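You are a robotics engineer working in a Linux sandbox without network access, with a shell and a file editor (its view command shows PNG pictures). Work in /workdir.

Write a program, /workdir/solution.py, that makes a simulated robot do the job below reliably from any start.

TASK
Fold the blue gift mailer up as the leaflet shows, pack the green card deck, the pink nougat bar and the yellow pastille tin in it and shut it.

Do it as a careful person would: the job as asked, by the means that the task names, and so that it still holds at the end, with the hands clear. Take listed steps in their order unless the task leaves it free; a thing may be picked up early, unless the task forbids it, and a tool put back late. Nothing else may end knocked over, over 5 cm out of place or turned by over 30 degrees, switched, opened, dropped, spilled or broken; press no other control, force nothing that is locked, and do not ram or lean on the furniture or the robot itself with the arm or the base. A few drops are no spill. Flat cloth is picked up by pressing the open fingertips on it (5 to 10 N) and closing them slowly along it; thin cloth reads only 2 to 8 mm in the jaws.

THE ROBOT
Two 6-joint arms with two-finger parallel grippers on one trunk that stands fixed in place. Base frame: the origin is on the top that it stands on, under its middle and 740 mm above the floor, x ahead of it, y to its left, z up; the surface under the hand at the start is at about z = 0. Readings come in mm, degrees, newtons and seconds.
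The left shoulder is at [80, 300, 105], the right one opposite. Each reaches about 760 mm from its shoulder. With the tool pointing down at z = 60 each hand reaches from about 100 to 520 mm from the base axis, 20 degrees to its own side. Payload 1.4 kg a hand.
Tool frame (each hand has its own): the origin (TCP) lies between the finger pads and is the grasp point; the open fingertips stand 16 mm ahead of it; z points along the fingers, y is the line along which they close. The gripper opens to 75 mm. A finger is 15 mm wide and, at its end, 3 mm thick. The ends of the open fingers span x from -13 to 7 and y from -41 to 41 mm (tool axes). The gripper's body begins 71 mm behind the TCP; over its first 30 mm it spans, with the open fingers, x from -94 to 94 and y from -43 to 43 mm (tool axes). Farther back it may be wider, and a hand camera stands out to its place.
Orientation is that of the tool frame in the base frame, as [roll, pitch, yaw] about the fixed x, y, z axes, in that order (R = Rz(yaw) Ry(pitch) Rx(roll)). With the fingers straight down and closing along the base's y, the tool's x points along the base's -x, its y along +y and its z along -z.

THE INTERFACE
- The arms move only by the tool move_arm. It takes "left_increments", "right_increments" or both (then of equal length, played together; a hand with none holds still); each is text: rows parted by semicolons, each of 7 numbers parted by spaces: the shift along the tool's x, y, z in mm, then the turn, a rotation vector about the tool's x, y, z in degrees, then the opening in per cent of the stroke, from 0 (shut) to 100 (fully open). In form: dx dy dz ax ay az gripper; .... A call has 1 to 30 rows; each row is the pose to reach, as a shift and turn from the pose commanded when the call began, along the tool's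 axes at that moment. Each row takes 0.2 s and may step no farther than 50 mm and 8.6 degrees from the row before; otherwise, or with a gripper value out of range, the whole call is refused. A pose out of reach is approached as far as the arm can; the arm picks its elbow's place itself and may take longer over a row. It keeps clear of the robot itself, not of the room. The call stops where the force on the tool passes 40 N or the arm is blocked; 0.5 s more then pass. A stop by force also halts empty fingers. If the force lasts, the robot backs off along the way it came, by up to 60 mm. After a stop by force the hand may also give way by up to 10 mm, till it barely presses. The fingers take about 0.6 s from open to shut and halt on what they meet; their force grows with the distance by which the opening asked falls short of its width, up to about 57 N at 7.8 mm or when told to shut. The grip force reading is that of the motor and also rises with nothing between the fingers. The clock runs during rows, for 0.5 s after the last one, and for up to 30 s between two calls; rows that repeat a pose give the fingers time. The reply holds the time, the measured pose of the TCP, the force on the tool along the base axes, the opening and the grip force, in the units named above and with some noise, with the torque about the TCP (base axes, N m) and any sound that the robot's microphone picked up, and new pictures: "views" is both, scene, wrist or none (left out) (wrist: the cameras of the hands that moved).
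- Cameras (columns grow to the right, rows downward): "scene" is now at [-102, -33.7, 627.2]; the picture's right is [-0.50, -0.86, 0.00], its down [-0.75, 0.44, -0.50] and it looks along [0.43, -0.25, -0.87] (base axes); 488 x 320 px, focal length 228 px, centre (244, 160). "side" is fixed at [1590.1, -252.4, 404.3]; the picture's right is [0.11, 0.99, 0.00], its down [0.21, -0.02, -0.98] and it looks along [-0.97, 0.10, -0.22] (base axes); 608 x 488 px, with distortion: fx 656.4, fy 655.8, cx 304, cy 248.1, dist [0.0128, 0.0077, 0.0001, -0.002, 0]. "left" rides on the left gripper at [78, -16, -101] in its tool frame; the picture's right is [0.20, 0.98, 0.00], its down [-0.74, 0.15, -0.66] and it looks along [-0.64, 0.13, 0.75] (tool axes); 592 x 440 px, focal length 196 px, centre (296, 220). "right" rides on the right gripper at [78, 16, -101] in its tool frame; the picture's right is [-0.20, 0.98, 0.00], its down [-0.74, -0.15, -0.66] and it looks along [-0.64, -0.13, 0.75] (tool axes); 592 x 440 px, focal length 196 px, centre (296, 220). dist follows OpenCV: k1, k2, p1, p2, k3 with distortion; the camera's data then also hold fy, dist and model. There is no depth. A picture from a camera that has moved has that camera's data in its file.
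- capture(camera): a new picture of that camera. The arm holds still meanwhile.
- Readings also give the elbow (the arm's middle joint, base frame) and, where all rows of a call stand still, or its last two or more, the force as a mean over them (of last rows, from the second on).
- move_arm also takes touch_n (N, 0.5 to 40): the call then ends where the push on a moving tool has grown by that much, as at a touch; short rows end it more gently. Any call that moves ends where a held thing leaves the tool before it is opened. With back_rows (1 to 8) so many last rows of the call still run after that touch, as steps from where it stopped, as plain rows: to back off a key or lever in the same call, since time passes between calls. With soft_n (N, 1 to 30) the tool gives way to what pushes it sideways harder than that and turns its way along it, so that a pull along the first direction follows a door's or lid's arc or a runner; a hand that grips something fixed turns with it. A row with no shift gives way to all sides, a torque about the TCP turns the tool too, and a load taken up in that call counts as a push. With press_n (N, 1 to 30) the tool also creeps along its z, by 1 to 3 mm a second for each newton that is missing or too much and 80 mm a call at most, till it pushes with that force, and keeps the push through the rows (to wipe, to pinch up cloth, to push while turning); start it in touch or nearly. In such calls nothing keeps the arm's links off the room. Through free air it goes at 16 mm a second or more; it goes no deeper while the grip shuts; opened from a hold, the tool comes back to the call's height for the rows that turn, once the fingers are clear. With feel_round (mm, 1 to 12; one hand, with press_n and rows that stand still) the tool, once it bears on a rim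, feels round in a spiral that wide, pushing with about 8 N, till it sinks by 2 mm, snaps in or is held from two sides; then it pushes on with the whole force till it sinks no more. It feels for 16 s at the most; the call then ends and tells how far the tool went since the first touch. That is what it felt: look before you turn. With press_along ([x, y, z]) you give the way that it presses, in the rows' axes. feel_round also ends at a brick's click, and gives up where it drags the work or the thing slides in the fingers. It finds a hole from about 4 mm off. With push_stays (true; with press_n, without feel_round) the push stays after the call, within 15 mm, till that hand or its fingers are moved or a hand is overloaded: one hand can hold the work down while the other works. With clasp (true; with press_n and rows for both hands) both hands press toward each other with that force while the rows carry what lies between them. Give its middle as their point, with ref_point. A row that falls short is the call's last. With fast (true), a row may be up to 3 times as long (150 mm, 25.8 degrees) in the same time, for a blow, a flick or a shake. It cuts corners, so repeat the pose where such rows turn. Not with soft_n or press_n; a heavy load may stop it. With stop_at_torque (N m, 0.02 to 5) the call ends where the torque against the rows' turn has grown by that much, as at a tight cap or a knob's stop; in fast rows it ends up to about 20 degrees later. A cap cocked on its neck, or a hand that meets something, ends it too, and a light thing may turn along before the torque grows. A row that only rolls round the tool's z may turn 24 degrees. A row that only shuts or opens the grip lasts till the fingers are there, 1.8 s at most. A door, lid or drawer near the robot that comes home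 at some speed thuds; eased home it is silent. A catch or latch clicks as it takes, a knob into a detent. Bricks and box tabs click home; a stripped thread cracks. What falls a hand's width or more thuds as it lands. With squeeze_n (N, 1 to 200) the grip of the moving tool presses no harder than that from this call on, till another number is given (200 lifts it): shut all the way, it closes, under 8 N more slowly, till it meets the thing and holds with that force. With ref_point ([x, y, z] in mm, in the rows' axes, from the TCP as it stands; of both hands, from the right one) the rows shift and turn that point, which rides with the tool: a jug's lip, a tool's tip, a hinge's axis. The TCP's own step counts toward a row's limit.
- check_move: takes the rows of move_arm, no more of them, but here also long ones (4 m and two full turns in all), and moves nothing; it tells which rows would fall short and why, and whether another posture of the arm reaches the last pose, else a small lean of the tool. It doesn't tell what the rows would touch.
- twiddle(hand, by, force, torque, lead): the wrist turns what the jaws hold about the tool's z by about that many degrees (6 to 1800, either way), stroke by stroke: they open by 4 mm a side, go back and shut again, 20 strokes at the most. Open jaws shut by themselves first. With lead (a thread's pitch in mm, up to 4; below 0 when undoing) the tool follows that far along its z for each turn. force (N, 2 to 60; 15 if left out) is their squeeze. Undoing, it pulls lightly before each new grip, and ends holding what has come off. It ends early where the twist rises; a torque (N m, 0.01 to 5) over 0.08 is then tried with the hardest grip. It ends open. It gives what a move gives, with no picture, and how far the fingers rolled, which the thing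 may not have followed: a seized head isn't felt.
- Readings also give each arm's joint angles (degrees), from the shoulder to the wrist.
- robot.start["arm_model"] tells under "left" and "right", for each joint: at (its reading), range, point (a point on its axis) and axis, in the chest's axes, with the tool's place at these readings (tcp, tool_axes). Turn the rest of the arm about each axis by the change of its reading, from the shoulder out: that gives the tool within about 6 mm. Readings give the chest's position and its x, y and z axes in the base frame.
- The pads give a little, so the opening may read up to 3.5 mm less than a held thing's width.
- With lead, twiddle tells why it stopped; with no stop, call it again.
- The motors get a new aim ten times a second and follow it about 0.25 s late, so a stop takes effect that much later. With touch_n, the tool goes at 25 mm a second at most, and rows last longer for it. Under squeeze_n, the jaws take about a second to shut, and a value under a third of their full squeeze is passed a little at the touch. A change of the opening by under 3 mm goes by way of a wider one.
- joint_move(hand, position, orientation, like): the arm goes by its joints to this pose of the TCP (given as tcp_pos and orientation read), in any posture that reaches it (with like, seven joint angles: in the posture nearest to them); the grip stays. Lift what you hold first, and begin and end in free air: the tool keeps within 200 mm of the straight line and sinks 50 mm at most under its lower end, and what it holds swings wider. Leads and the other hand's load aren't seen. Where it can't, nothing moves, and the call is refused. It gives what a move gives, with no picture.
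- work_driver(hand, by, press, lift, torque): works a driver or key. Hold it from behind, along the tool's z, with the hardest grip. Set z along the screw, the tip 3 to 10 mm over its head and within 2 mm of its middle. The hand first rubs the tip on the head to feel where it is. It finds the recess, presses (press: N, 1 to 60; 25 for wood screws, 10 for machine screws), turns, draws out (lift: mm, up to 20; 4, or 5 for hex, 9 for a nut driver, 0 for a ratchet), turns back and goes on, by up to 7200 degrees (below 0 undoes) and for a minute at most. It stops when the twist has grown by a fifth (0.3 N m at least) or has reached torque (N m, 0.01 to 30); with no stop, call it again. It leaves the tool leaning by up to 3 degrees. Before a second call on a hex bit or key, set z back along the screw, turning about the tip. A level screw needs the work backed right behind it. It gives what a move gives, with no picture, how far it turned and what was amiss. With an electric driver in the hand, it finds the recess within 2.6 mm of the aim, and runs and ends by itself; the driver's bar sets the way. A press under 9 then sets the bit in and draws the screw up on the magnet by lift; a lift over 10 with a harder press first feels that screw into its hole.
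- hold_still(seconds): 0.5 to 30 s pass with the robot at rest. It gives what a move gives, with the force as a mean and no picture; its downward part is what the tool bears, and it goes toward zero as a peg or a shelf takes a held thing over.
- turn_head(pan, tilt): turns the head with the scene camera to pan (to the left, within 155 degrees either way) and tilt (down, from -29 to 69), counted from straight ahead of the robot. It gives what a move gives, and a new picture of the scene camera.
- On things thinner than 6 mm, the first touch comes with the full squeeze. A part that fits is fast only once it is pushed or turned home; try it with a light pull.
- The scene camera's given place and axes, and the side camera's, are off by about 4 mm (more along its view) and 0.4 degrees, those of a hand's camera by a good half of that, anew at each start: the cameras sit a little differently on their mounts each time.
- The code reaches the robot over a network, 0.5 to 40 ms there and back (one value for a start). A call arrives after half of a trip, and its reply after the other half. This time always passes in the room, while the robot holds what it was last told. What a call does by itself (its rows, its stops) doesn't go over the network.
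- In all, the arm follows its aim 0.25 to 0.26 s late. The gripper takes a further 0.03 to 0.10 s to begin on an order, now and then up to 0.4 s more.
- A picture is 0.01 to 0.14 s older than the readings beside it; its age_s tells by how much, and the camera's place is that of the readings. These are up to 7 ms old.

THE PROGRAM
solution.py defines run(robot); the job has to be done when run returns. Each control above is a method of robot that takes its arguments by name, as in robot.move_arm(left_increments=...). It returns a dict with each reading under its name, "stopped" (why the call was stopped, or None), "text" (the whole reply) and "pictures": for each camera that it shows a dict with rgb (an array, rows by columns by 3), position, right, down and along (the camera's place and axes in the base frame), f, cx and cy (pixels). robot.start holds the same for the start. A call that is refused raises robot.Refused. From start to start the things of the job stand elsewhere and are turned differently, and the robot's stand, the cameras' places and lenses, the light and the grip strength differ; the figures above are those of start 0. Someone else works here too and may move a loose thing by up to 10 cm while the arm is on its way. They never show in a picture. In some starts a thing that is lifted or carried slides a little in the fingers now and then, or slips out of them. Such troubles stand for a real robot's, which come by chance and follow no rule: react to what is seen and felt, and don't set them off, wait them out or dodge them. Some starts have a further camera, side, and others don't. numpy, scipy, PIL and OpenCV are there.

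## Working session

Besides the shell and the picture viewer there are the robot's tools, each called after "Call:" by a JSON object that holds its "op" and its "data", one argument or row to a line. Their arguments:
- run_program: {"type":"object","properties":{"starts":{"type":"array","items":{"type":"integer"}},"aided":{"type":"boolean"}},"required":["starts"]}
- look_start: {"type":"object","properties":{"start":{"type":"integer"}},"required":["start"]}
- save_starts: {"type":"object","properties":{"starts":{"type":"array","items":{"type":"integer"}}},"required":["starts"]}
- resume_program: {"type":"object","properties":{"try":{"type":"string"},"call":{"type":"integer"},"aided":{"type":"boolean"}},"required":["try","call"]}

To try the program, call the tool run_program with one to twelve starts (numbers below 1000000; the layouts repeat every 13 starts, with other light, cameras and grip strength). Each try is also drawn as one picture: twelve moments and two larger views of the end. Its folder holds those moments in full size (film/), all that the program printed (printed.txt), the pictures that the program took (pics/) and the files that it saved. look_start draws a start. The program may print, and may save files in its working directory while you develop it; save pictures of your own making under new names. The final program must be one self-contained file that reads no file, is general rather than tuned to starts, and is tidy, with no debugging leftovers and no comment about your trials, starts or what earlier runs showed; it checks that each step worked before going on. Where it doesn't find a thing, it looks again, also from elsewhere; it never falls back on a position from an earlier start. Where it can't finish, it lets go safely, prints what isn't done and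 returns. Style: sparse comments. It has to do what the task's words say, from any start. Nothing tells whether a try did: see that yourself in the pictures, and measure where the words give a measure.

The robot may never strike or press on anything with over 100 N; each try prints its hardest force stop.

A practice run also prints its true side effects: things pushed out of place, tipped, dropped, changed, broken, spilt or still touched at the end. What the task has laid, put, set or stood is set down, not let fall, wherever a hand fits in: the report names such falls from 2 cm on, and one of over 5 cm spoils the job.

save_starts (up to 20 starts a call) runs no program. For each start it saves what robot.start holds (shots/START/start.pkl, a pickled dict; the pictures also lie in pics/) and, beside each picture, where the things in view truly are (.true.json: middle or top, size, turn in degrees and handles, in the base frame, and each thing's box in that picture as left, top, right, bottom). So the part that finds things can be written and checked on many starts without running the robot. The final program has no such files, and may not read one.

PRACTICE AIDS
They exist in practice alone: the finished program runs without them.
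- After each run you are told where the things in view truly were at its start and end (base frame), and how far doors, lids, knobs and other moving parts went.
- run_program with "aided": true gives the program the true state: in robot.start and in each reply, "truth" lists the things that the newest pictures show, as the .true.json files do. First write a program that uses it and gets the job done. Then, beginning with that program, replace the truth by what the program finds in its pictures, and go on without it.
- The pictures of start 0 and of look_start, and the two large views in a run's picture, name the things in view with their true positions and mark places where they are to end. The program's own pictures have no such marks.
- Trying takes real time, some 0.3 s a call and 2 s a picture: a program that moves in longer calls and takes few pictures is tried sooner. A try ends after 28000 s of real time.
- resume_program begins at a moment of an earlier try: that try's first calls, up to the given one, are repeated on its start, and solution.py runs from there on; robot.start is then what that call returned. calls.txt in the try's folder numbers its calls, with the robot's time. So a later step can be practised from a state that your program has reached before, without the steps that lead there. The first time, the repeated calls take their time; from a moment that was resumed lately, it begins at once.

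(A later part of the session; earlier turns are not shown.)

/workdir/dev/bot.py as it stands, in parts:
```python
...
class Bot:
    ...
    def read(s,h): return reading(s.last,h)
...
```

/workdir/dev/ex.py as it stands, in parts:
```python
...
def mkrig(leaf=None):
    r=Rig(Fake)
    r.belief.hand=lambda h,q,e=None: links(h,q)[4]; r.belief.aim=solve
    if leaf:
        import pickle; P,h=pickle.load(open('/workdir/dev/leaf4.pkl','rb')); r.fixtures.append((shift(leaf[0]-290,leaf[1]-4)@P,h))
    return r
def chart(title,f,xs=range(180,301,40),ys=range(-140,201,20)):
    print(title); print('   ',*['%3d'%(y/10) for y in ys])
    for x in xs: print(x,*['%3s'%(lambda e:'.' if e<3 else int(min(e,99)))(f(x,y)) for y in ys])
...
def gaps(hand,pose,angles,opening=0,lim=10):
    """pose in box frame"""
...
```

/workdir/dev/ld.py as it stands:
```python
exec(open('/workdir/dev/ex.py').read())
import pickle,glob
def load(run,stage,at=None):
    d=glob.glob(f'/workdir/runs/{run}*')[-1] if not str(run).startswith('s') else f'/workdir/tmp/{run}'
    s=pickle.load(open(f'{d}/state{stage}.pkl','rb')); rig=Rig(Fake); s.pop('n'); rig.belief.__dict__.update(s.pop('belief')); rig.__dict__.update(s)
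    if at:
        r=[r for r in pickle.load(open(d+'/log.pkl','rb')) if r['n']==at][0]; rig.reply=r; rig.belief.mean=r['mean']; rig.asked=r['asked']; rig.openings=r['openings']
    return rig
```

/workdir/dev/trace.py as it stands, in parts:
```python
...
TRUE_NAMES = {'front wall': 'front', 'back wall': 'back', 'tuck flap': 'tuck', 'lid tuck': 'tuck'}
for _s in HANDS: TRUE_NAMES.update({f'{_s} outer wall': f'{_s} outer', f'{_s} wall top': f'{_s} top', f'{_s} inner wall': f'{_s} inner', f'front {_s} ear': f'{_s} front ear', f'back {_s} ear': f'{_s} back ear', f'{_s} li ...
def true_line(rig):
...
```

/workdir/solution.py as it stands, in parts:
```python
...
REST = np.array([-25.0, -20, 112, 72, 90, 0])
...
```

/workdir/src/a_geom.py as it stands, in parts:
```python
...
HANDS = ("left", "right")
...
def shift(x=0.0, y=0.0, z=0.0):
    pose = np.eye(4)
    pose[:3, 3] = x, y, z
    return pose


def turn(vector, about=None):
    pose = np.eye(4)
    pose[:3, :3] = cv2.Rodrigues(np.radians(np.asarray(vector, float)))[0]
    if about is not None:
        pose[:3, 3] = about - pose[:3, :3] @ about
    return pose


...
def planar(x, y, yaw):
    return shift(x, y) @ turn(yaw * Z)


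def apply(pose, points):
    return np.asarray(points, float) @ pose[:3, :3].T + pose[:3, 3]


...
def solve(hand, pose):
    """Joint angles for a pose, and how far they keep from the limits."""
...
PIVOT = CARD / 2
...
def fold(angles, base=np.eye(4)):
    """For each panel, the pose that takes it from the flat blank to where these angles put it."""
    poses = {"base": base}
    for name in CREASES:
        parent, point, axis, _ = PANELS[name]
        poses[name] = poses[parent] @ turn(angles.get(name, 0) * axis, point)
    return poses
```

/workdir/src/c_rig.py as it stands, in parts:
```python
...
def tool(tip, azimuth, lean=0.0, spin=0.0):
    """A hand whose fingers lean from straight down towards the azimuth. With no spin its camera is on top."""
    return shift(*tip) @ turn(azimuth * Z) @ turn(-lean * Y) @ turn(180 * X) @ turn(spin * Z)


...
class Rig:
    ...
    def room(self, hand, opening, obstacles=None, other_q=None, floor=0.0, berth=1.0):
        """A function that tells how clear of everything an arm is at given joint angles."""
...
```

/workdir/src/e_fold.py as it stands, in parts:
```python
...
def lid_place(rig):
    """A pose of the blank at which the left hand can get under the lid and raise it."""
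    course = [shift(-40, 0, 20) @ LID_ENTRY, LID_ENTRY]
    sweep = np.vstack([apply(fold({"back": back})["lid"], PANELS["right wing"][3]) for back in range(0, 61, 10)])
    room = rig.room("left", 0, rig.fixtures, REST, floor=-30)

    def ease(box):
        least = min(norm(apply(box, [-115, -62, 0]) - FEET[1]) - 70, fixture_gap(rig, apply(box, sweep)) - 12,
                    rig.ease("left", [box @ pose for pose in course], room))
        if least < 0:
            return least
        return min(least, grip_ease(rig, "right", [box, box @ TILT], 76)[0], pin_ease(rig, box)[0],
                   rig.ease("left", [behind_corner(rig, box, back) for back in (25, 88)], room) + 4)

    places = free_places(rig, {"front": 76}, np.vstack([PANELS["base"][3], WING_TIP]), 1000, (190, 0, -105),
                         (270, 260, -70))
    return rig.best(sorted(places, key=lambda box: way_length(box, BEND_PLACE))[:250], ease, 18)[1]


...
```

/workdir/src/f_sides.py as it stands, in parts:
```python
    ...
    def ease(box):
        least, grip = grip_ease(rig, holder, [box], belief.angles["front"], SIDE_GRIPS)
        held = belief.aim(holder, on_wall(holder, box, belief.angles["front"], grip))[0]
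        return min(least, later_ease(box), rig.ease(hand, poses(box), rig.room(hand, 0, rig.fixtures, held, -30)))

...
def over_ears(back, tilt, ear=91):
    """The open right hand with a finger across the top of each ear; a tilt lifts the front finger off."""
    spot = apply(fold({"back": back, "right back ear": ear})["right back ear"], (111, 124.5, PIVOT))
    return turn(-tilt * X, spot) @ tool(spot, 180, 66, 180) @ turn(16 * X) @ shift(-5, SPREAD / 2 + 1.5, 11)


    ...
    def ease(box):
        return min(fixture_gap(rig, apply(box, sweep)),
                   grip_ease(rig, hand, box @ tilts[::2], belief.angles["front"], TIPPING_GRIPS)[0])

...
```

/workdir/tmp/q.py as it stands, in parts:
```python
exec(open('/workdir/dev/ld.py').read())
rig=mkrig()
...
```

```bash
cd /workdir
grep -n "mass\|stiff\|frictionloss\|springref\|qpos_spring\|wing" dev/sim.py | cut -c1-260; grep -n "def item_corners" -A3 src/b_see.py; grep -n "def item_mask" -A12 src/b_see.py; grep -n "def likeness" -A22 src/b_see.py; cat dev/sub.py
```

```text
28:        def geom(body,V,col,kind,name,mass=.05,mu=mut,edge=None):
31:            return f'<geom name="{name}#{i}" type="mesh" mesh="m{i}" mass="{mass}" contype="{ct}" conaffinity="{ca}" friction="{mu} .003 .0001" condim="{4 if mu>1 else 3}"/>'
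48:                W+=f'<body name="{h}{i}" gravcomp="1" pos="{fmt(np.array(p)/1000)}" euler="{fmt(r.normal(0,.002,3)*err)}"><joint name="{h}{i}" axis="{fmt(a)}" armature=".03" frictionloss="{[.5,.5,.5,.08,.04,.04][i]}"/>'+(ge or '<inertial pos="0 0 0" mass=".
91:        m.jnt_stiffness[s.cj]=k*s.wid; m.qpos_spring[s.cq]=s.rest; m.dof_frictionloss[s.cd]=.002*s.wid
96:                for c in('outer','top','inner'): i=CREASES.index(f'{h} {c}'); m.jnt_stiffness[s.cj[i]]=3; m.qpos_spring[s.cq[i]]=np.pi/2
335:def item_corners(name):
336-    return cuboid((-0.5, 0.5), (-0.5, 0.5), (0, 1)) * ITEMS[name]
337-
338-
339:def item_mask(view, name):
340-    low, high, saturation, brightness = HUES[name]
341-    h, s, v = cv2.split(cv2.cvtColor(view.colour, cv2.COLOR_RGB2HSV))
342-    return (((h - low) % 360 < high - low) & (s > saturation) & (v > brightness)).astype(np.uint8)
343-
344-
345-def find_item(view, name, level=0.0):
346-    """Pose of an item that lies at this height in a view, or None."""
347-    length, width, height = ITEMS[name]
348-    mask = item_mask(view, name)
349-    count, labels = cv2.connectedComponents(cv2.dilate(mask, np.ones((3, 3), np.uint8)))
350-    plain = (np.ptp(view.colour, axis=2) < 0.14 * view.colour.max(2)) | (view.blue > 0.5)
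351-    best, least = None, 0.7
288:def likeness(views, panels, name):
289-    """The agreement, and how well a panel's bare cut edge shows against other card to the hands' cameras."""
290-    rim = apply(panels[name], SAMPLES[OWNERS == list(PANELS).index(name)])
291-    cuts = [sample(view.cuts, view.project(rim)).mean() for view in views if view.name in HANDS]
292-    return agreement(views, panels) + 1500 * sum(cuts)
293-
294-
295-def find_moved(view, belief, reach):
296-    """Best place of the mailer, folded as it is, within this reach of where it was."""
297-    best = belief.box
298-    for step, count in ((reach / 5, 5), (reach / 20, 2)):
299-        steps = step * np.arange(-count, count + 1)
300-        best = max((best @ planar(*change) for change in itertools.product(steps, steps, steps[1:-1] / 3)),
301-                   key=lambda box: agreement([view], fold(belief.angles, box)))
302-    return best
303-
304-
305-def find_fingertips(belief, views):
306-    """Corrects a hand camera's place by where the open fingertips show in its pictures."""
307-    view, zoom, size = views[-1], 4, 24
308-    hand, q = view.name, view.joints[view.name]
309-    light = np.mean([np.log(v.rgb.max(2) + 10) for v in views], 0)
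310-    corners = np.array([(5, s * (view.openings[hand] / 2 + 0.7), 0) for s in (1, -1)])
def sub(f,a,b,n=1):
    import glob
    f=glob.glob('/workdir/src/%s*.py'%f)[0] if len(f)==1 else f
    s=open(f).read(); assert a in s,(f,a); open(f,'w').write(s.replace(a,b) if n==0 else s.replace(a,b,n))
def redef(f,name,text):
    import glob,re
    f=glob.glob('/workdir/src/%s*.py'%f)[0]
    s=open(f).read(); m=re.search(r'^def %s\(.*?(?=^\S|\Z)'%name,s,re.S|re.M); assert m,name
    tail=m[0][len(m[0].rstrip()):]
    open(f,'w').write(s[:m.start()]+(text.strip('\n')+tail if text else '')+s[m.end():])
```

```bash
cd /workdir && sed -n '12,27p;32,46p;49,64p;80,104p' dev/sim.py | cut -c1-330; sed -n 262,287p src/b_see.py
```

```text
    return out
TABLE={1:(540,-520),2:(535,-570),3:(535,-590),4:(490,-440),6:(545,-600),9:(540,-580),10:(535,-490),11:(535,-400)}
EDGE={0:(420,-50),5:(440,-42),7:(430,-47),8:(440,-42),12:(400,-47)}
def layout(k):
    T={}
    for f in glob.glob(f'/workdir/shots/{k}/pics/*.true.json'):
        for t in json.load(open(f))['things']:
            if 'size' in t and 'centre' in t: T[t['name']]=[*t['centre'][:2],t['yaw']]
    if k in TABLE: x,y=TABLE[k]; T['table']=[x-310,y+530,90]
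    else: x,a=EDGE[k]; T['table']=[*apply(planar(x,0,a),[60,-310,0])[:2],a]; T['mailer leaflet']=[*apply(planar(30,-165,a),[-210,-96,0])[:2],a+180]
    return T
class Sim:
    Refused=type('Refused',(Exception,),{})
    def __init__(s,seed,err=1.,mu=1.2,mut=.5,soft=.09,keep=.57,jit=0):
        s.rng=r=np.random.default_rng(seed); s.L=L=layout(seed%13); st=pickle.load(open(f'/workdir/shots/{seed%13}/start.pkl','rb')); s.G=[]; meshes=[]; s.soft=soft; s.keep=keep
        for n in list(ITEMS)+['blue gift mailer']: L[n]=L[n]+jit*r.uniform(-1,1,3)*([12,12,180] if n in ITEMS else [6,6,2])
        W=geom('world',apply(planar(*L['table']),cuboid((-530,530),(-310,310),(-30,0))),(165,163,156),'none','tablev')
        W+=f'<geom name="table#" type="box" size=".53 .31 .015" pos="{fmt([L["table"][0]/1000,L["table"][1]/1000,-.015])}" euler="0 0 {np.radians(L["table"][2])}" contype="8" conaffinity="7" friction="{mut}"/>'
        W+=geom('world',apply(planar(*L['mailer leaflet']),[(x,y,z) for x in(-210,210) for y,z in((-96,0),(96,0),(96,240),(78.4,249))]),(170,162,148),'room','leaflet')
        for x,y in itertools.product((-134,0,134),(48,138,222)): W+=geom('world',apply(planar(*L['mailer leaflet'])@shift(y=-96)@turn(55*X),cuboid((x-40,x+40),(y-28,y+28),(0,1))),(70,90,125),'none','ink')
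        W+=geom('world',np.array([p+[14*cos(a),14*sin(a),4] for p in(20*X,np.array([-175,0,580])) for a in range(0,360,45)]),(95,103,125),'room','mast')
        s.E={}; act=''
        for h in HANDS:
            g=SIGN[h]; k=h[0].upper(); s.E[h]=E=dict(dq=r.normal(0,[.6,.8,.8,1.8,1.5,1.5])*err,cam=shift(*r.normal(0,1.4,3)*err)@turn(r.normal(0,.15,3)*err))
            Z0=np.array([0,0,0,0,90,0.]); C=links(h,Z0); A=arm_shapes(h,Z0); loc=lambda i,j:apply(inv(C[j]),A[i])*[.85,.85,1]; dark=(62,62,62)
            H=hand_shapes(h,0); fing=''
            for j,d in enumerate((1,-1)):
                fing+=f'<body name="{h}f{j}" gravcomp="1"><joint name="{h}f{j}" type="slide" axis="0 {d} 0" range="-.001 .0385" damping="60" armature="1"/>'+geom(f'{h}f{j}',H[2*j][:12],dark,k,k+'fin',.02,mu)+geom(f'{h}f{j}',H[2*j][8:],dark,k,k+'fin',.02,mu)+geom(f'{h}f{j}',H[2*j+1],dark,k,k+'heel',.02,mu)+'</body>'
            hand=f'<body name="{h}tip" gravcomp="1" pos="{fmt(WRIST_TO_TIP/1000)}">'+''.join(geom(h+'tip',V,dark,k,k+n,m,mu) for V,n,m in zip(H[4:],('hous','cyl','cam','stalk'),(.25,.4,.05,.01)))+fing+'</body>'
            spec=[(shoulder(h)+r.normal(0,[8,4,4])*err,g*Z,''),([20,0,0],Y,geom(h+'1',loc(0,0),(225,220,215),k,k+'upper',1)),([0,0,UPPER],Y,geom(h+'2',loc(1,1),dark,k,k+'elbow',.4)+geom(h+'2',loc(2,1),(225,220,215),k,k+'fore',.6)),(FORE,Y,geom(h+'3',loc(3,2),dark,k,k+'j5',.4)),([0,0,WRIST],g*X,''),([0,0,0],g*Z,hand)]
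            W+=geom('world',A[4],dark,'none','foot')
                kp=[300,400,440,17,14,12][i]; act+=f'<position joint="{h}{i}" kp="{kp}" kv="{kp*.08}"/>'
            W+='</body>'*6; act+=f'<position joint="{h}f0" kp="29000" forcerange="-114 114"/>'
        def panel(n):
            V=PANELS[n][3]; area=cv2.contourArea(V[:,:2].astype(np.float32))
            x=geom(n,np.vstack([V-[0,0,1.5],V+[0,0,1.5]]),(52,92,145),'card',n,area*4.5e-7,edge=(140,125,105))
            if 'inner' in n:
                for y in(-29,29): x+=geom(n,cuboid(np.array([243,246])*SIGN[n.split()[0]],(y-10,y+10),(0,3)),(230,230,230),'none','tab',1e-6)
            for c in CREASES:
                if PANELS[c][0]==n: x+=f'<body name="{c}"><joint name="{c}" pos="{fmt(PANELS[c][1]/1000)}" axis="{fmt(PANELS[c][2])}" range="-1.6 2.46" damping=".004" armature="4e-5"/>'+panel(c)+'</body>'
            return x
        free=lambda n,p,g:f'<body name="{n}" pos="{p[0]/1000} {p[1]/1000} 0" euler="0 0 {np.radians(p[2])}"><freejoint name="{n}"/>{g}</body>'
        W+=free('base',L['blue gift mailer'],panel('base'))
        for (n,z),col,m in zip(ITEMS.items(),((25,100,60),(215,135,155),(215,175,50)),(.09,.07,.05)):
            W+=free(n,L[n],geom(n,cuboid((-.5,.5),(-.5,.5),(0,1))*z,col,'card',n.split()[-1],m)+geom(n,cuboid((-.4,.4),(-.3,.3),(.9,1.02))*z,(225,222,210),'none','label',1e-5))
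        ex=''.join(f'<exclude body1="{h} outer" body2="{h} inner"/>' for h in HANDS); eq=''.join(f'<joint joint1="{h}f0" joint2="{h}f1" solref=".004 1"/>' for h in HANDS)
        s.m=m=mujoco.MjModel.from_xml_string(f'<mujoco><compiler angle="radian" boundinertia="1e-9"/><option timestep=".002" integrator="implicitfast" cone="elliptic" impratio="10" noslip_iterations="2"><flag multiccd="enable"/></option><default><geom solref=".005 1" solimp=".98 .999 .0005"/></default><asset>{"".join(meshes)}</a
    def tick(s):
        if not hasattr(s,'slick') and s.peak[CREASES.index('back')]>2:
            s.slick=1
            for i in range(s.m.ngeom):
                if s.m.geom_friction[i,0]>1: s.m.geom_friction[i,0]=.7 if 'fin' in s.m.geom(i).name else .5
        m,d=s.m,s.d; th=d.qpos[s.cq]; s.peak=np.maximum(s.peak,abs(th)); y=.148
        k=np.where(s.peak<y,.5,.074/(.45*s.peak+.081))
        lo=np.sign(th)*np.maximum(abs(th)-y,0)*.49; s.rest=np.where(th>0,np.maximum(s.rest,lo-(s.rest<0)*.5),np.minimum(s.rest,lo+(s.rest>0)*.5))
        s.rest+=np.where((s.peak>y)&(.61*(th-.148)>s.rest),.61*(th-.148)-s.rest,0)*.02/1.5
        for c,j in zip(CREASES,s.cj):
            if 'ear' in c: m.jnt_range[j,1]=2.95
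        m.jnt_stiffness[s.cj]=k*s.wid; m.qpos_spring[s.cq]=s.rest; m.dof_frictionloss[s.cd]=.002*s.wid
        for h in HANDS:
            b=d.body(h+' inner'); Ti=s.body(h+' inner'); B=s.body('base'); p=apply(inv(B)@Ti,[SIGN[h]*243.5,0,1.5])
            if not s.lock[h] and abs(abs(p[0])-86.4)<2.5 and p[2]<6.5: s.lock[h]=True; s.sound.append('a click')
            if s.lock[h]:
                for c in('outer','top','inner'): i=CREASES.index(f'{h} {c}'); m.jnt_stiffness[s.cj[i]]=3; m.qpos_spring[s.cq[i]]=np.pi/2
        for i,h in enumerate(HANDS):
            s.qf[h]+=(s.q[h]-s.qf[h])*.2; s.gf[h]+=np.clip(s.g[h]-s.gf[h],-2.5,2.5)
            d.ctrl[7*i:7*i+6]=s.rad(h,s.qf[h]); d.ctrl[7*i+6]=(s.gf[h]-(6 if s.gf[h]<.1 else 0))/2000
        mujoco.mj_step(m,d,10)
        f=np.zeros(6); F={'L':np.zeros(3),'R':np.zeros(3)}; tot={}; s.Tq={'L':np.zeros(3),'R':np.zeros(3)}; tcp={h[0].upper():(s.body(h+'tip')@TIP_TO_TCP)[:3,3]/1000 for h in HANDS}
        for i,(a,b) in enumerate(d.contact.geom):
            a,b=s.names[a],s.names[b]
            if a[0] in 'LR' or b[0] in 'LR' or 'leaflet' in(a,b) or 'mast' in(a,b):
def cells(points):
    """Column and row of points in maps laid out like GRID."""
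    return (np.asarray(points)[..., :2] - GRID[0, 0, :2])[..., ::-1] / CELL


def find_blank(view):
    """Best place of the flat blank in a view of the table, and the share of it that shows blue."""
    pixels = view.project(GRID + CARD * Z)
    votes = ((2 * sample(view.blue, pixels) - 1) * (1 - sample(view.hidden, pixels, 1))).astype(np.float32)
    best = []
    for yaw in range(0, 360, 4):
        stencil = np.zeros((131, 131), np.float32)
        for _, _, _, outline in PANELS.values():
            corners = 65 + apply(turn(yaw * Z), outline)[:, 1::-1] / CELL
            cv2.fillConvexPoly(stencil, np.round(corners).astype(np.int32), 1)
        score = cv2.filter2D(votes, -1, stencil / stencil.sum(), borderType=cv2.BORDER_CONSTANT)
        best.append((score.max(), *GRID.reshape(-1, 3)[score.argmax(), :2], yaw))
    share, *place = max(best)
    return planar(*place), share


def agreement(views, panels):
    """How much more blue than other colours shows where these panels would be."""
    return sum(((2 * view.blue - 1) * (view.card(panels) > view.hidden)).sum() for view in views)
```

```bash
cd /workdir && cat > dev/cl.py <<'E'
exec(open('/workdir/dev/ld.py').read())
A0={'front':84,'back':84,'lid':2,'tuck':0}
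for h in HANDS: A0.update({f'{h} {c}':90 for c in('front ear','back ear','outer','top','inner')})
UP=shift(0,127,PIVOT)@turn(-90*X)
def wing_grip(w,lean=48,A=A0): return fold({**A,'right wing':w})['right wing']@UP@tool((110,0,62),180,lean,180)
def spanning(a,b,toward):
    y=(a-b)/norm(a-b); z=toward-y*(y@toward); z/=norm(z); P=shift(*(a+b)/2); P[:3,:3]=np.c_[np.cross(y,z),y,z]; return P,norm(a-b)
E
cat > tmp/t.py <<'E'
exec(open('/workdir/dev/cl.py').read())
rig=mkrig(); room=rig.room('right',0,rig.fixtures,REST,-30)
for lean in (40,50):
    print(lean,[gaps('right',wing_grip(w,lean),{**A0,'right wing':w},3,15) for w in (0,50,100)])
    for yaw in (-75,-90,-105):
        chart(f'wing lean{lean} yaw{yaw}',lambda x,y:rig.ease('right',[planar(x,y,yaw)@wing_grip(w,lean) for w in(0,50,100)],room),range(180,341,40),range(-160,201,30))
for w in (0,50,100): print(solve('right',planar(240,0,-90)@wing_grip(w)))
E
python tmp/t.py
```

```text
40 [{'heel-tuck': 14, 'fin-rw': 0}, {'heel-tuck': 12, 'fin-rw': 0}, {'fin-tuck': 12, 'heel-tuck': 0, 'palm-tuck': 8, 'fin-rw': 0}]
wing lean40 yaw-75
    -16 -13 -10  -7  -4  -1   2   5   8  11  14  17  20
180   .   .   .  10  21  31  40  48  47  42  36  27  14
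220   .   .   .   7  16  24  32  39  44  48  42  32  10
260   .   .   .   .   8  16  22  28  32  35  36  25   .
300   .   .   .   .   .   5  10  14  17  18  11   .   .
340   .   .   .   .   .   .   .   .   .   .   .   .   .
wing lean40 yaw-90
    -16 -13 -10  -7  -4  -1   2   5   8  11  14  17  20
180   .   .  10  22  31  30  27  24  20  14   6   .   .
220   .   .  13  25  37  42  38  34  29  22  13   .   .
260   .   3  13  24  34  44  47  42  36  28  18   4   .
300   .   .  11  20  29  38  45  48  41  32  20   .   .
340   .   .   6  14  22  30  36  42  43  33  13   .   .
wing lean40 yaw-105
    -16 -13 -10  -7  -4  -1   2   5   8  11  14  17  20
180   .   .   .   6   5   3   .   .   .   .   .   .   .
220   .  12  21  21  18  15  11   6   .   .   .   .   .
260   8  19  31  35  31  26  20  14   7   .   .   .   .
300  13  23  34  45  40  35  28  21  12   .   .   .   .
340  14  24  34  44  47  41  33  25  15   .   .   .   .
50 [{'fin-rw': 0}, {'fin-rw': 0}, {'fin-rw': 0}]
wing lean50 yaw-75
    -16 -13 -10  -7  -4  -1   2   5   8  11  14  17  20
180   .   .   .   4  18  33  47  59  60  55  50  42  32
220   .   .   .   .  13  26  38  49  59  66  60  52  32
260   .   .   .   .   5  17  27  37  46  53  58  52  27
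300   .   .   .   .   .   5  15  23  31  37  34  23  11
340   .   .   .   .   .   .   .   4  10  10   .   .   .
wing lean50 yaw-90
    -16 -13 -10  -7  -4  -1   2   5   8  11  14  17  20
180   .   .   .   .  13  29  27  24  19  14   6   .   .
220   .   .   7  17  28  48  44  39  33  26  18   6   .
260   .   .   9  23  38  52  58  53  46  38  28  15   .
300   .   .   7  21  34  47  59  63  56  47  36  20   .
340   .   .   3  15  28  40  50  60  63  53  34  10   .
wing lean50 yaw-105
    -16 -13 -10  -7  -4  -1   2   5   8  11  14  17  20
180   .   .   .   .   .   .   .   .   .   .   .   .   .
220   .   .   .  10  13   9   5   .   .   .   .   .   .
260   .  13  13  23  31  25  19  12   3   .   .   .   .
300   7  22  37  52  47  39  31  23  13   .   .   .   .
340  11  25  39  53  59  51  42  32  21   8   .   .   .
(array([ 18.2,  -4.8, 109.9,  59.1,  43.9, -63.2]), np.float64(28.87120030741133))
(array([ 40.5, -27.2, 128.6,  33.7,  88.6,   2.2]), np.float64(46.443789661567365))
(array([ 62.5,  -4.4, 107.5,  61.3, 131.7,  66.1]), np.float64(26.7341842010635))
```

```bash
cd /workdir && cat > tmp/t.py <<'E'
exec(open('/workdir/dev/cl.py').read())
rig=mkrig(); rooms={h:rig.room(h,50,rig.fixtures,REST,-30) for h in HANDS}
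def guide(lid,w,az,lean,lo=(118,127+60),up=(58,127+102,-4)):
    A={**A0,'lid':lid,'tuck':72,'right wing':w}; P=fold(A)
    a=apply(P['right wing'],(*lo,-1)); b=apply(P['lid'],up)
    return (*spanning(b,a,tool((0,0,0),az,lean)[:3,2]),A)
for az,lean in ((180,60),(160,60),(180,75),(160,75),(140,70),(180,90)):
  for lid in (2,38):
    P,o,A=guide(lid,105,az,lean)
    for fl in (0,180):
        Q=P@turn(fl*Z); q,m=solve('right',planar(240,0,-90)@Q)
        if m>-25: print(az,lean,lid,fl,'o%.0f'%o,'z',Q[:3,2],'x',Q[:3,0],q,'%.0f'%m,'%.0f'%rooms['right'](q),gaps('right',Q,A,o,6))
E
python tmp/t.py
```

```text
180 60 2 0 o61 z [-0.9  0.1 -0.5] x [-0.4 -0.7  0.6] [ 12.2  -6.6 131.7  26.6  30.9  76.3] 29 135 {'fin-lid': 0, 'fin-tuck': 0, 'fin-rw': 0}
180 60 2 180 o61 z [-0.9  0.1 -0.5] x [ 0.4  0.7 -0.6] [ 24.6 -25.  134.2  27.9  38.1 -86. ] 32 115 {'fin-lid': 0, 'fin-tuck': 0, 'fin-rw': 0}
180 60 38 0 o61 z [-1.   0.  -0.3] x [-0.1 -1.   0.2] [ 13.9 -13.1 147.3   2.8  23.8  56.5] 22 92 {'fin-lid': 1, 'fin-tuck': 0, 'fin-rw': 0}
180 60 38 180 o61 z [-1.   0.  -0.3] x [ 0.1  1.  -0.2] [  25.7  -42.5  160.7    4.7   32.9 -107.5] 10 33 {'fin-lid': 1, 'fin-tuck': 0, 'fin-rw': 0}
160 60 2 0 o61 z [-0.8  0.2 -0.6] x [-0.6 -0.7  0.5] [ 16.3 -16.7 134.   26.6  46.   84.6] 33 123 {'fin-lid': 0, 'fin-tuck': 0, 'fin-rw': -1}
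160 60 2 180 o61 z [-0.8  0.2 -0.6] x [ 0.6  0.7 -0.5] [ 35.1 -28.6 132.8  28.7  58.6 -77.7] 40 117 {'fin-lid': 0, 'fin-tuck': 0, 'fin-rw': -1}
160 60 38 0 o61 z [-0.9  0.3 -0.3] x [-0.4 -0.9  0.1] [ 18.6 -32.4 159.4  -7.8  43.6  73.1] 16 62 {'fin-lid': 0, 'fin-tuck': 0, 'fin-rw': 0}
160 60 38 180 o61 z [-0.9  0.3 -0.3] x [ 0.4  0.9 -0.1] [ 47.5 -55.2 165.7   0.5  69.9 -92.4] 9 11 {'fin-lid': 0, 'fin-tuck': 0, 'fin-rw': 0}
180 75 2 0 o61 z [-0.9 -0.1 -0.3] x [-0.2 -0.7  0.7] [ 10.9   3.3 127.3  31.9  20.1  66.1] 18 119 {'fin-lid': 0, 'fin-tuck': 0, 'fin-rw': 1}
180 75 2 180 o61 z [-0.9 -0.1 -0.3] x [ 0.2  0.7 -0.7] [ 18.1 -18.3 132.9  31.5  23.3 -96.4] 21 120 {'fin-lid': 1, 'fin-tuck': 0, 'fin-rw': 1}
180 75 38 0 o61 z [-1.  -0.  -0.3] x [-0.1 -1.   0.2] [ 13.7  -9.7 144.2   7.6  21.2  51.7] 19 92 {'fin-lid': 1, 'fin-tuck': 0, 'fin-rw': 0}
180 75 38 180 o61 z [-1.  -0.  -0.3] x [ 0.1  1.  -0.2] [  23.1  -38.8  158.7    7.6   27.9 -112.3] 6 39 {'fin-lid': 1, 'fin-tuck': 0, 'fin-rw': 0}
160 75 2 0 o61 z [-0.9  0.1 -0.5] x [-0.4 -0.7  0.6] [ 13.1  -9.9 132.7  26.2  35.2  79. ] 33 134 {'fin-lid': 0, 'fin-tuck': 0, 'fin-rw': 0}
160 75 2 180 o61 z [-0.9  0.1 -0.5] x [ 0.4  0.7 -0.6] [ 27.5 -26.6 134.   27.8  44.1 -83.2] 35 115 {'fin-lid': 0, 'fin-tuck': 0, 'fin-rw': 0}
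160 75 38 0 o61 z [-0.9  0.3 -0.3] x [-0.4 -0.9  0.1] [ 17.9 -30.8 158.7  -7.7  41.6  72.1] 16 66 {'fin-lid': 0, 'fin-tuck': 0, 'fin-rw': 0}
160 75 38 180 o61 z [-0.9  0.3 -0.3] x [ 0.4  0.9 -0.1] [ 45.3 -54.8 165.5   0.7  66.4 -93.2] 9 11 {'fin-lid': 0, 'fin-tuck': 0, 'fin-rw': 0}
140 70 2 0 o61 z [-0.7  0.3 -0.7] x [-0.7 -0.6  0.4] [ 22.3 -23.1 133.9  29.1  60.9  90.8] 27 116 {'fin-lid': 0, 'fin-tuck': 0, 'fin-rw': -1}
140 70 2 180 o61 z [-0.7  0.3 -0.7] x [ 0.7  0.6 -0.4] [ 45.1 -27.7 129.9  31.2  76.7 -71.5] 45 125 {'fin-lid': 0, 'fin-tuck': 0, 'fin-rw': -1}
140 70 38 0 o61 z [-0.7  0.6 -0.3] x [-0.6 -0.8 -0. ] [ 33.7 -50.5 165.2  -3.7  74.7  82.9] 10 22 {'fin-lid': 0, 'fin-tuck': 0, 'fin-rw': -1}
140 70 38 180 o61 z [-0.7  0.6 -0.3] x [0.6 0.8 0. ] [ 72.5 -48.3 165.   -5.  111.  -83.2] 10 34 {'fin-lid': 0, 'fin-tuck': 0, 'fin-rw': -1}
180 90 2 0 o61 z [-1.  -0.2 -0.2] x [-0.  -0.7  0.7] [ 11.   17.  117.2  52.4  10.8  42.7] 9 104 {'fin-lid': 1, 'fin-tuck': 1, 'fin-rw': 0}
180 90 2 180 o61 z [-1.  -0.2 -0.2] x [ 0.   0.7 -0.7] [  13.7   -5.2  125.3   52.6   10.8 -123.2] -5 109 {'fin-lid': 1, 'fin-tuck': 1, 'fin-rw': 0}
180 90 38 0 o61 z [-1.  -0.1 -0.3] x [-0.  -1.   0.2] [ 13.6  -6.  140.6  13.7  18.7  45.8] 17 94 {'fin-lid': 1, 'fin-tuck': 1, 'fin-rw': 0}
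180 90 38 180 o61 z [-1.  -0.1 -0.3] x [ 0.   1.  -0.2] [  20.9  -34.7  156.2   12.1   23.4 -118.4] -0 44 {'fin-lid': 1, 'fin-tuck': 1, 'fin-rw': 0}
```

```bash
cd /workdir && sed -n 1,260p src/b_see.py; sed -n 328,334p src/b_see.py
```

```text
# ---------------------------------------------------------------- pictures

def outline_samples():
    points, normals, owners = [], [], []
    for index, (_, _, _, outline) in enumerate(PANELS.values()):
        for a, b in zip(outline, np.roll(outline, -1, 0)):
            length = norm(b - a)
            for along in np.linspace(2.5, length - 2.5, int(length / 5)):
                points.append(a + (b - a) * along / length)
                normals.append(np.cross(b - a, Z) / length)
                owners.append(index)
    return np.array(points), np.array(normals), np.array(owners)


def hangs_on(panel, crease):
    return panel is not None and (panel == crease or hangs_on(PANELS[panel][0], crease))


SAMPLES, NORMALS, OWNERS = outline_samples()
CARRIES = np.array([[hangs_on(panel, crease) for crease in CREASES] for panel in PANELS])


def twist(values):
    return shift(*values[:3]) @ turn(values[3:6])


def sample(image, pixels, outside=0.0):
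    return ndimage.map_coordinates(image, [pixels[..., 1], pixels[..., 0]], order=1, cval=outside, output=float)


class View:
    """A picture with the state of the arms when it was taken."""

    def __init__(self, name, picture, joints, openings):
        self.name, self.joints, self.openings = name, joints, openings
        self.rgb = np.asarray(picture["rgb"], np.float32)
        self.focal, self.centre = picture["f"], np.array([picture["cx"], picture["cy"]]) - 0.5
        self.given = shift(*picture["position"])
        axes = np.column_stack([picture["right"], picture["down"], picture["along"]])
        self.given[:3, :3] = Rotation.from_matrix(axes).as_matrix()
        self.pose = self.given
        self.hidden = self.colour = self.tint = self.blue = self.cuts = None

    def balance(self, grey):
        self.colour = cv2.GaussianBlur(self.rgb, (0, 0), 0.7) * (grey.mean() / grey).astype(np.float32)
        red, _, blue = cv2.split(self.colour)
        self.tint = blue - red
        self.blue = np.clip((self.tint / (blue + red + 20) - 0.13) / 0.12, 0, 1)
        lines = cv2.morphologyEx(self.blue, cv2.MORPH_BLACKHAT, np.ones((9, 9)))
        self.cuts = cv2.GaussianBlur(lines * (1 - self.hidden), (0, 0), 2.5)

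    def colours_at(self, points, image):
        """Colours of these points, and which of them are in sight."""
        pixels = self.project(points)
        return np.stack([sample(plane, pixels) for plane in cv2.split(image)], -1), sample(self.hidden, pixels, 1) == 0

    def project(self, points):
        local = (points - self.pose[:3, 3]) @ self.pose[:3, :3]
        return self.centre + self.focal * local[..., :2] / np.maximum(local[..., 2:], 1)

    def cover(self, shapes):
        """Mask of the pixels that these convex shapes take up."""
        mask = np.zeros(self.rgb.shape[:2], np.uint8)
        for corners in shapes:
            depth = (corners - self.pose[:3, 3]) @ self.pose[:3, 2] - 15
            if depth.min() < 0:
                i, j = np.nonzero(np.outer(depth > 0, depth < 0))
                cuts = corners[i] + (corners[j] - corners[i]) * (depth[i] / (depth[i] - depth[j]))[:, None]
                corners = np.vstack([corners[depth > 0], cuts])
            if len(corners):
                hull = cv2.convexHull(np.round(16 * self.project(corners)).astype(np.int32))
                cv2.fillConvexPoly(mask, hull, 1, shift=4)
        return mask

    def card(self, poses):
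        return self.cover([apply(poses[name], PANELS[name][3]) for name in PANELS])

    def edge_on(self, poses):
        """Mask round the panels that show their cut edge rather than a face."""
        shapes = []
        for name, (_, _, _, outline) in PANELS.items():
            sight = apply(inv(poses[name]), self.pose[:3, 3]) - outline.mean(0)
            if abs(sight[2]) < 0.14 * norm(sight) and "top" not in name:
                shapes.append(apply(poses[name], np.vstack([outline - 4 * Z, outline + 4 * Z])))
        return self.cover(shapes)


ARM_SPREAD = np.r_[1, 1.2, 1.2, 2, 2, 2, [0.4] * 6, [0.4] * 3, 10, 6, 6, 0.4, 0.4, 0.1,
                   2, 2, 2, 1, 1, 1, 2, 2, 2, 0.2, 0.2, 0.2]
HEAD_SPREAD = np.r_[3, 3, 6, 0.4, 0.4, 0.4]
VIEW_SPREAD = np.r_[0.7, 0.7, 0.7, 0.15, 0.15, 0.15]
PART = {"left": slice(0, 33), "right": slice(33, 66), "scene": slice(66, 72)}
PLACE, ANGLES = slice(72, 75), slice(75, 91)


class Belief:
    """Kalman estimate of the errors of arms and cameras, the mailer's place and its crease angles."""

    def __init__(self):
        spread = np.r_[ARM_SPREAD, ARM_SPREAD, HEAD_SPREAD, 10, 10, 3, [0.1] * len(CREASES)]
        self.mean, self.cov = np.zeros(len(spread)), np.diag(spread ** 2)
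        self.greys = {name: [] for name in PART}

    @property
    def box(self):
        return planar(*self.mean[PLACE])

    @property
    def angles(self):
        return dict(zip(CREASES, self.mean[ANGLES]))

    def panels(self, changes=None):
        return fold({**self.angles, **(changes or {})}, self.box)

    def assume(self, index, value, spread):
        self.mean[index] = value
        self.cov[index], self.cov[:, index] = 0, 0
        self.cov[index, index] = spread ** 2

    def expect(self, crease, angle, spread):
        self.assume(ANGLES.start + CREASES.index(crease), angle, spread)

    def expect_box(self, pose, spread):
        for i, value in enumerate((*pose[:2, 3], heading(pose[:, 0]))):
            self.assume(PLACE.start + i, value, spread if i < 2 else spread / 2.5)

    def hand(self, hand, q, errors=None):
        """Where a hand truly is when its joints read q."""
        e = self.mean[PART[hand]] if errors is None else errors
        fore = sin(q[1] + q[2] - 14)
        load = np.r_[0, e[12:15] * [sin(q[1]) + 0.6 * fore, fore, sin(q[1:4].sum())], 0, 0]
        tip = links(hand, q + e[:6] + e[6:12] * np.radians(q - [50, 0, 120, 40, 90, 0]) + load)[4]
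        return shift(*e[15:18]) @ turn(e[18:21], shoulder(hand)) @ tip @ twist(e[21:27])

    def aim(self, hand, pose):
        """The joint angles to ask for so that the hand truly gets to a pose, and their margin."""
        asked = pose
        for _ in range(3):
            q, _ = solve(hand, asked)
            asked = links(hand, q)[4] @ inv(self.hand(hand, q)) @ pose
        return solve(hand, asked)

    def camera(self, view, errors):
        if view.name == "scene":
            return view.given @ twist(errors)
        q = view.joints[view.name]
        return self.hand(view.name, q, errors) @ inv(links(view.name, q)[4]) @ view.given @ twist(errors[27:])

    def camera_slopes(self, view):
        errors = self.mean[PART[view.name]]
        back = inv(self.camera(view, errors))
        moves = [back @ self.camera(view, errors + step) for step in 0.01 * np.eye(len(errors))]
        return np.array([[*m[:3, 3], *np.degrees([m[2, 1], m[0, 2], m[1, 0]])] for m in moves]).T / 0.01

    def mount(self, view):
        """Gives a view its corrected pose and the mask of what the robot hides."""
        view.pose = self.camera(view, self.mean[PART[view.name]])
        shapes = []
        for hand in HANDS:
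            q = view.joints[hand]
            tip = self.hand(hand, q)
            parts = hand_shapes(hand, view.openings[hand])
            shapes += [apply(tip, part) for part in (parts[:-2] if hand == view.name else parts)]
            shapes += [part + self.mean[PART[hand]][15:18] for part in arm_shapes(hand, q)]
        shapes.append(cuboid((-50, 45), (-45, 45), (0, 15)))
        margin = 3 if view.name == "scene" else 11
        view.hidden = cv2.dilate(view.cover(shapes), np.ones((margin, margin), np.uint8))
        colours, seen = view.colours_at(GRID[40:120:2, 70:230:2], view.rgb)
        seen &= (colours.min(-1) > 70) & (colours.max(-1) < np.minimum(1.3 * colours.min(-1), 253))
        if seen.sum() > 100:
            self.greys[view.name].append(np.median(colours[seen] / colours[seen].mean(1, keepdims=True), 0))
        view.balance(np.median(self.greys[view.name] or [np.ones(3)], 0))
        return view

    def contour(self, view):
        """Pixels on the mailer's silhouette, their normals, and their slopes by camera and mailer."""
        poses = self.panels()
        stack = np.array(list(poses.values()))[OWNERS]
        up, points = stack[:, :3, 2], np.einsum("nij,nj->ni", stack[:, :3, :3], SAMPLES) + stack[:, :3, 3]
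        facing = np.sign(((view.pose[:3, 3] - points) * up).sum(1))[:, None]
        points = points + PIVOT * facing * up
        pixels = view.project(points)
        along = view.project(points + np.cross(up, np.einsum("nij,nj->ni", stack[:, :3, :3], NORMALS))) - pixels
        weight = np.clip(norm(along, axis=1), 0, 1)
        normals = facing * along[:, ::-1] * [-1, 1] / (norm(along, axis=1)[:, None] + 1e-9)
        local, card = apply(inv(view.pose), points), view.card(poses)
        gap = (1.5 + 2 * view.focal / np.maximum(local[:, 2:], 30)) * normals
        blind = view.hidden | view.edge_on(poses)
        keep = ((local[:, 2] > 30) & (sample(blind, pixels, 1) == 0) & (sample(card, pixels - gap) > 0.5)
                & (sample(card, pixels + gap, 1) < 0.5) & (sample(card, pixels + 2 * gap, 1) < 0.5))
        points, local, normals = points[keep], local[keep], normals[keep]
        slope = view.focal / local[:, 2:] * np.c_[normals, -(normals * local[:, :2]).sum(1) / local[:, 2]]
        by_camera = -np.c_[slope, np.radians(np.cross(local, slope))]
        slope = slope @ view.pose[:3, :3].T
        hinges = [(self.box[:3, 3], Z)]
        hinges += [(apply(poses[c], PANELS[c][1]), poses[c][:3, :3] @ PANELS[c][2]) for c in CREASES]
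        by_turns = np.radians([np.cross(points - point, slope) @ axis for point, axis in hinges]).T
        by_turns[:, 1:] *= CARRIES[OWNERS[keep]]
        return pixels[keep], normals, weight[keep], by_camera, np.c_[slope[:, :2], by_turns]

    @staticmethod
    def edge_offsets(view, pixels, normals, reach):
        """How far along each normal the blue ends in the picture, and where that was found."""
        offsets = np.arange(-np.ceil(reach.max()) - 5, np.ceil(reach.max()) + 5.1, 0.5)
        lines = pixels[:, None] + normals[:, None] * offsets[:, None]
        blue = ndimage.uniform_filter1d(sample(view.blue, lines), 5, axis=1)
        blind = ndimage.maximum_filter1d(sample(view.hidden, lines, 1), 9, axis=1) > 0
        drop = (np.roll(blue, 4, 1) - np.roll(blue, -4, 1)) * ~blind * (abs(offsets) <= reach[:, None])
        rows, best = np.arange(len(pixels)), (drop - 0.25 * abs(offsets) / reach[:, None]).argmax(1)
        fall = -np.gradient(sample(view.tint, lines), axis=1) * (abs(offsets - offsets[best, None]) <= 2.5)
        fall = np.maximum(fall - 0.5 * fall.max(1, keepdims=True), 0)
        found = (drop[rows, best] > 0.6) & (fall.sum(1) > 0)
        return (fall * offsets).sum(1) / (fall.sum(1) + 1e-9), found

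    def fit(self, views):
        """Takes in the mailer's edges in these views. Returns the share of them that matched."""
        size = len(self.mean)
        prior = np.diag(np.r_[np.zeros(size), np.tile(VIEW_SPREAD, len(views)) ** 2])
        prior[:size, :size] = self.cov
        start = np.r_[self.mean, np.zeros(6 * len(views))]
        state, stiffness = start.copy(), inv(prior)
        chains = [self.camera_slopes(view) for view in views]
        for scale in (2.5, 2.5, 1.7, 1.1, 0.7, 0.4, 0.2, 0.1, 0):
            matrix, pull, matched, total = stiffness.copy(), stiffness @ (start - state), 0, 1e-9
            for k, (view, chain) in enumerate(zip(views, chains)):
                own = slice(size + 6 * k, size + 6 * k + 6)
                view.pose = self.camera(view, self.mean[PART[view.name]]) @ twist(state[own])
                pixels, normals, weight, by_camera, by_mailer = self.contour(view)
                if not len(pixels):
                    continue
                slopes = np.zeros((len(pixels), len(state)))
                slopes[:, PART[view.name]], slopes[:, own] = by_camera @ chain, by_camera
                slopes[:, PLACE.start:size] = by_mailer
                reach = 2.5 + scale * np.minimum(np.sqrt((slopes @ prior * slopes).sum(1)), 16)
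                miss, found = self.edge_offsets(view, pixels, normals, reach)
                matched, total = matched + weight @ found, total + weight.sum()
                weight = weight * found / (1 + (4 * miss / reach) ** 2) / (0.5 + reach / 4) ** 2
                matrix += slopes.T @ (weight[:, None] * slopes)
                pull += slopes.T @ (weight * miss)
            state += np.linalg.solve(matrix, pull)
            self.mean = state[:size].copy()
        self.cov = inv(matrix)[:size, :size]
        return matched / total

    def learn(self, hand, measure, spread):
        """Takes in that measure(errors of this arm) should be zero."""
        errors = self.mean[PART[hand]]
        miss = np.atleast_1d(measure(errors))
        slopes = np.zeros((len(miss), len(self.mean)))
        slopes[:, PART[hand]] = np.array([measure(errors + d) - miss for d in 0.01 * np.eye(len(errors))]).T / 0.01
        gain = self.cov @ slopes.T @ inv(slopes @ self.cov @ slopes.T + spread ** 2 * np.eye(len(miss)))
        self.mean, self.cov = self.mean - gain @ miss, self.cov - gain @ slopes @ self.cov


CELL = 5.0
GRID = np.stack([*np.meshgrid(np.arange(-200, 800, CELL), np.arange(-750, 750, CELL), indexing="ij"),
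                 np.zeros((200, 300))], -1)



# Hue range, least saturation and least brightness of each item's colour.
HUES = {"green card deck": (115, 172, 0.22, 25), "pink nougat bar": (322, 362, 0.14, 60),
        "yellow pastille tin": (39, 64, 0.3, 60)}
```

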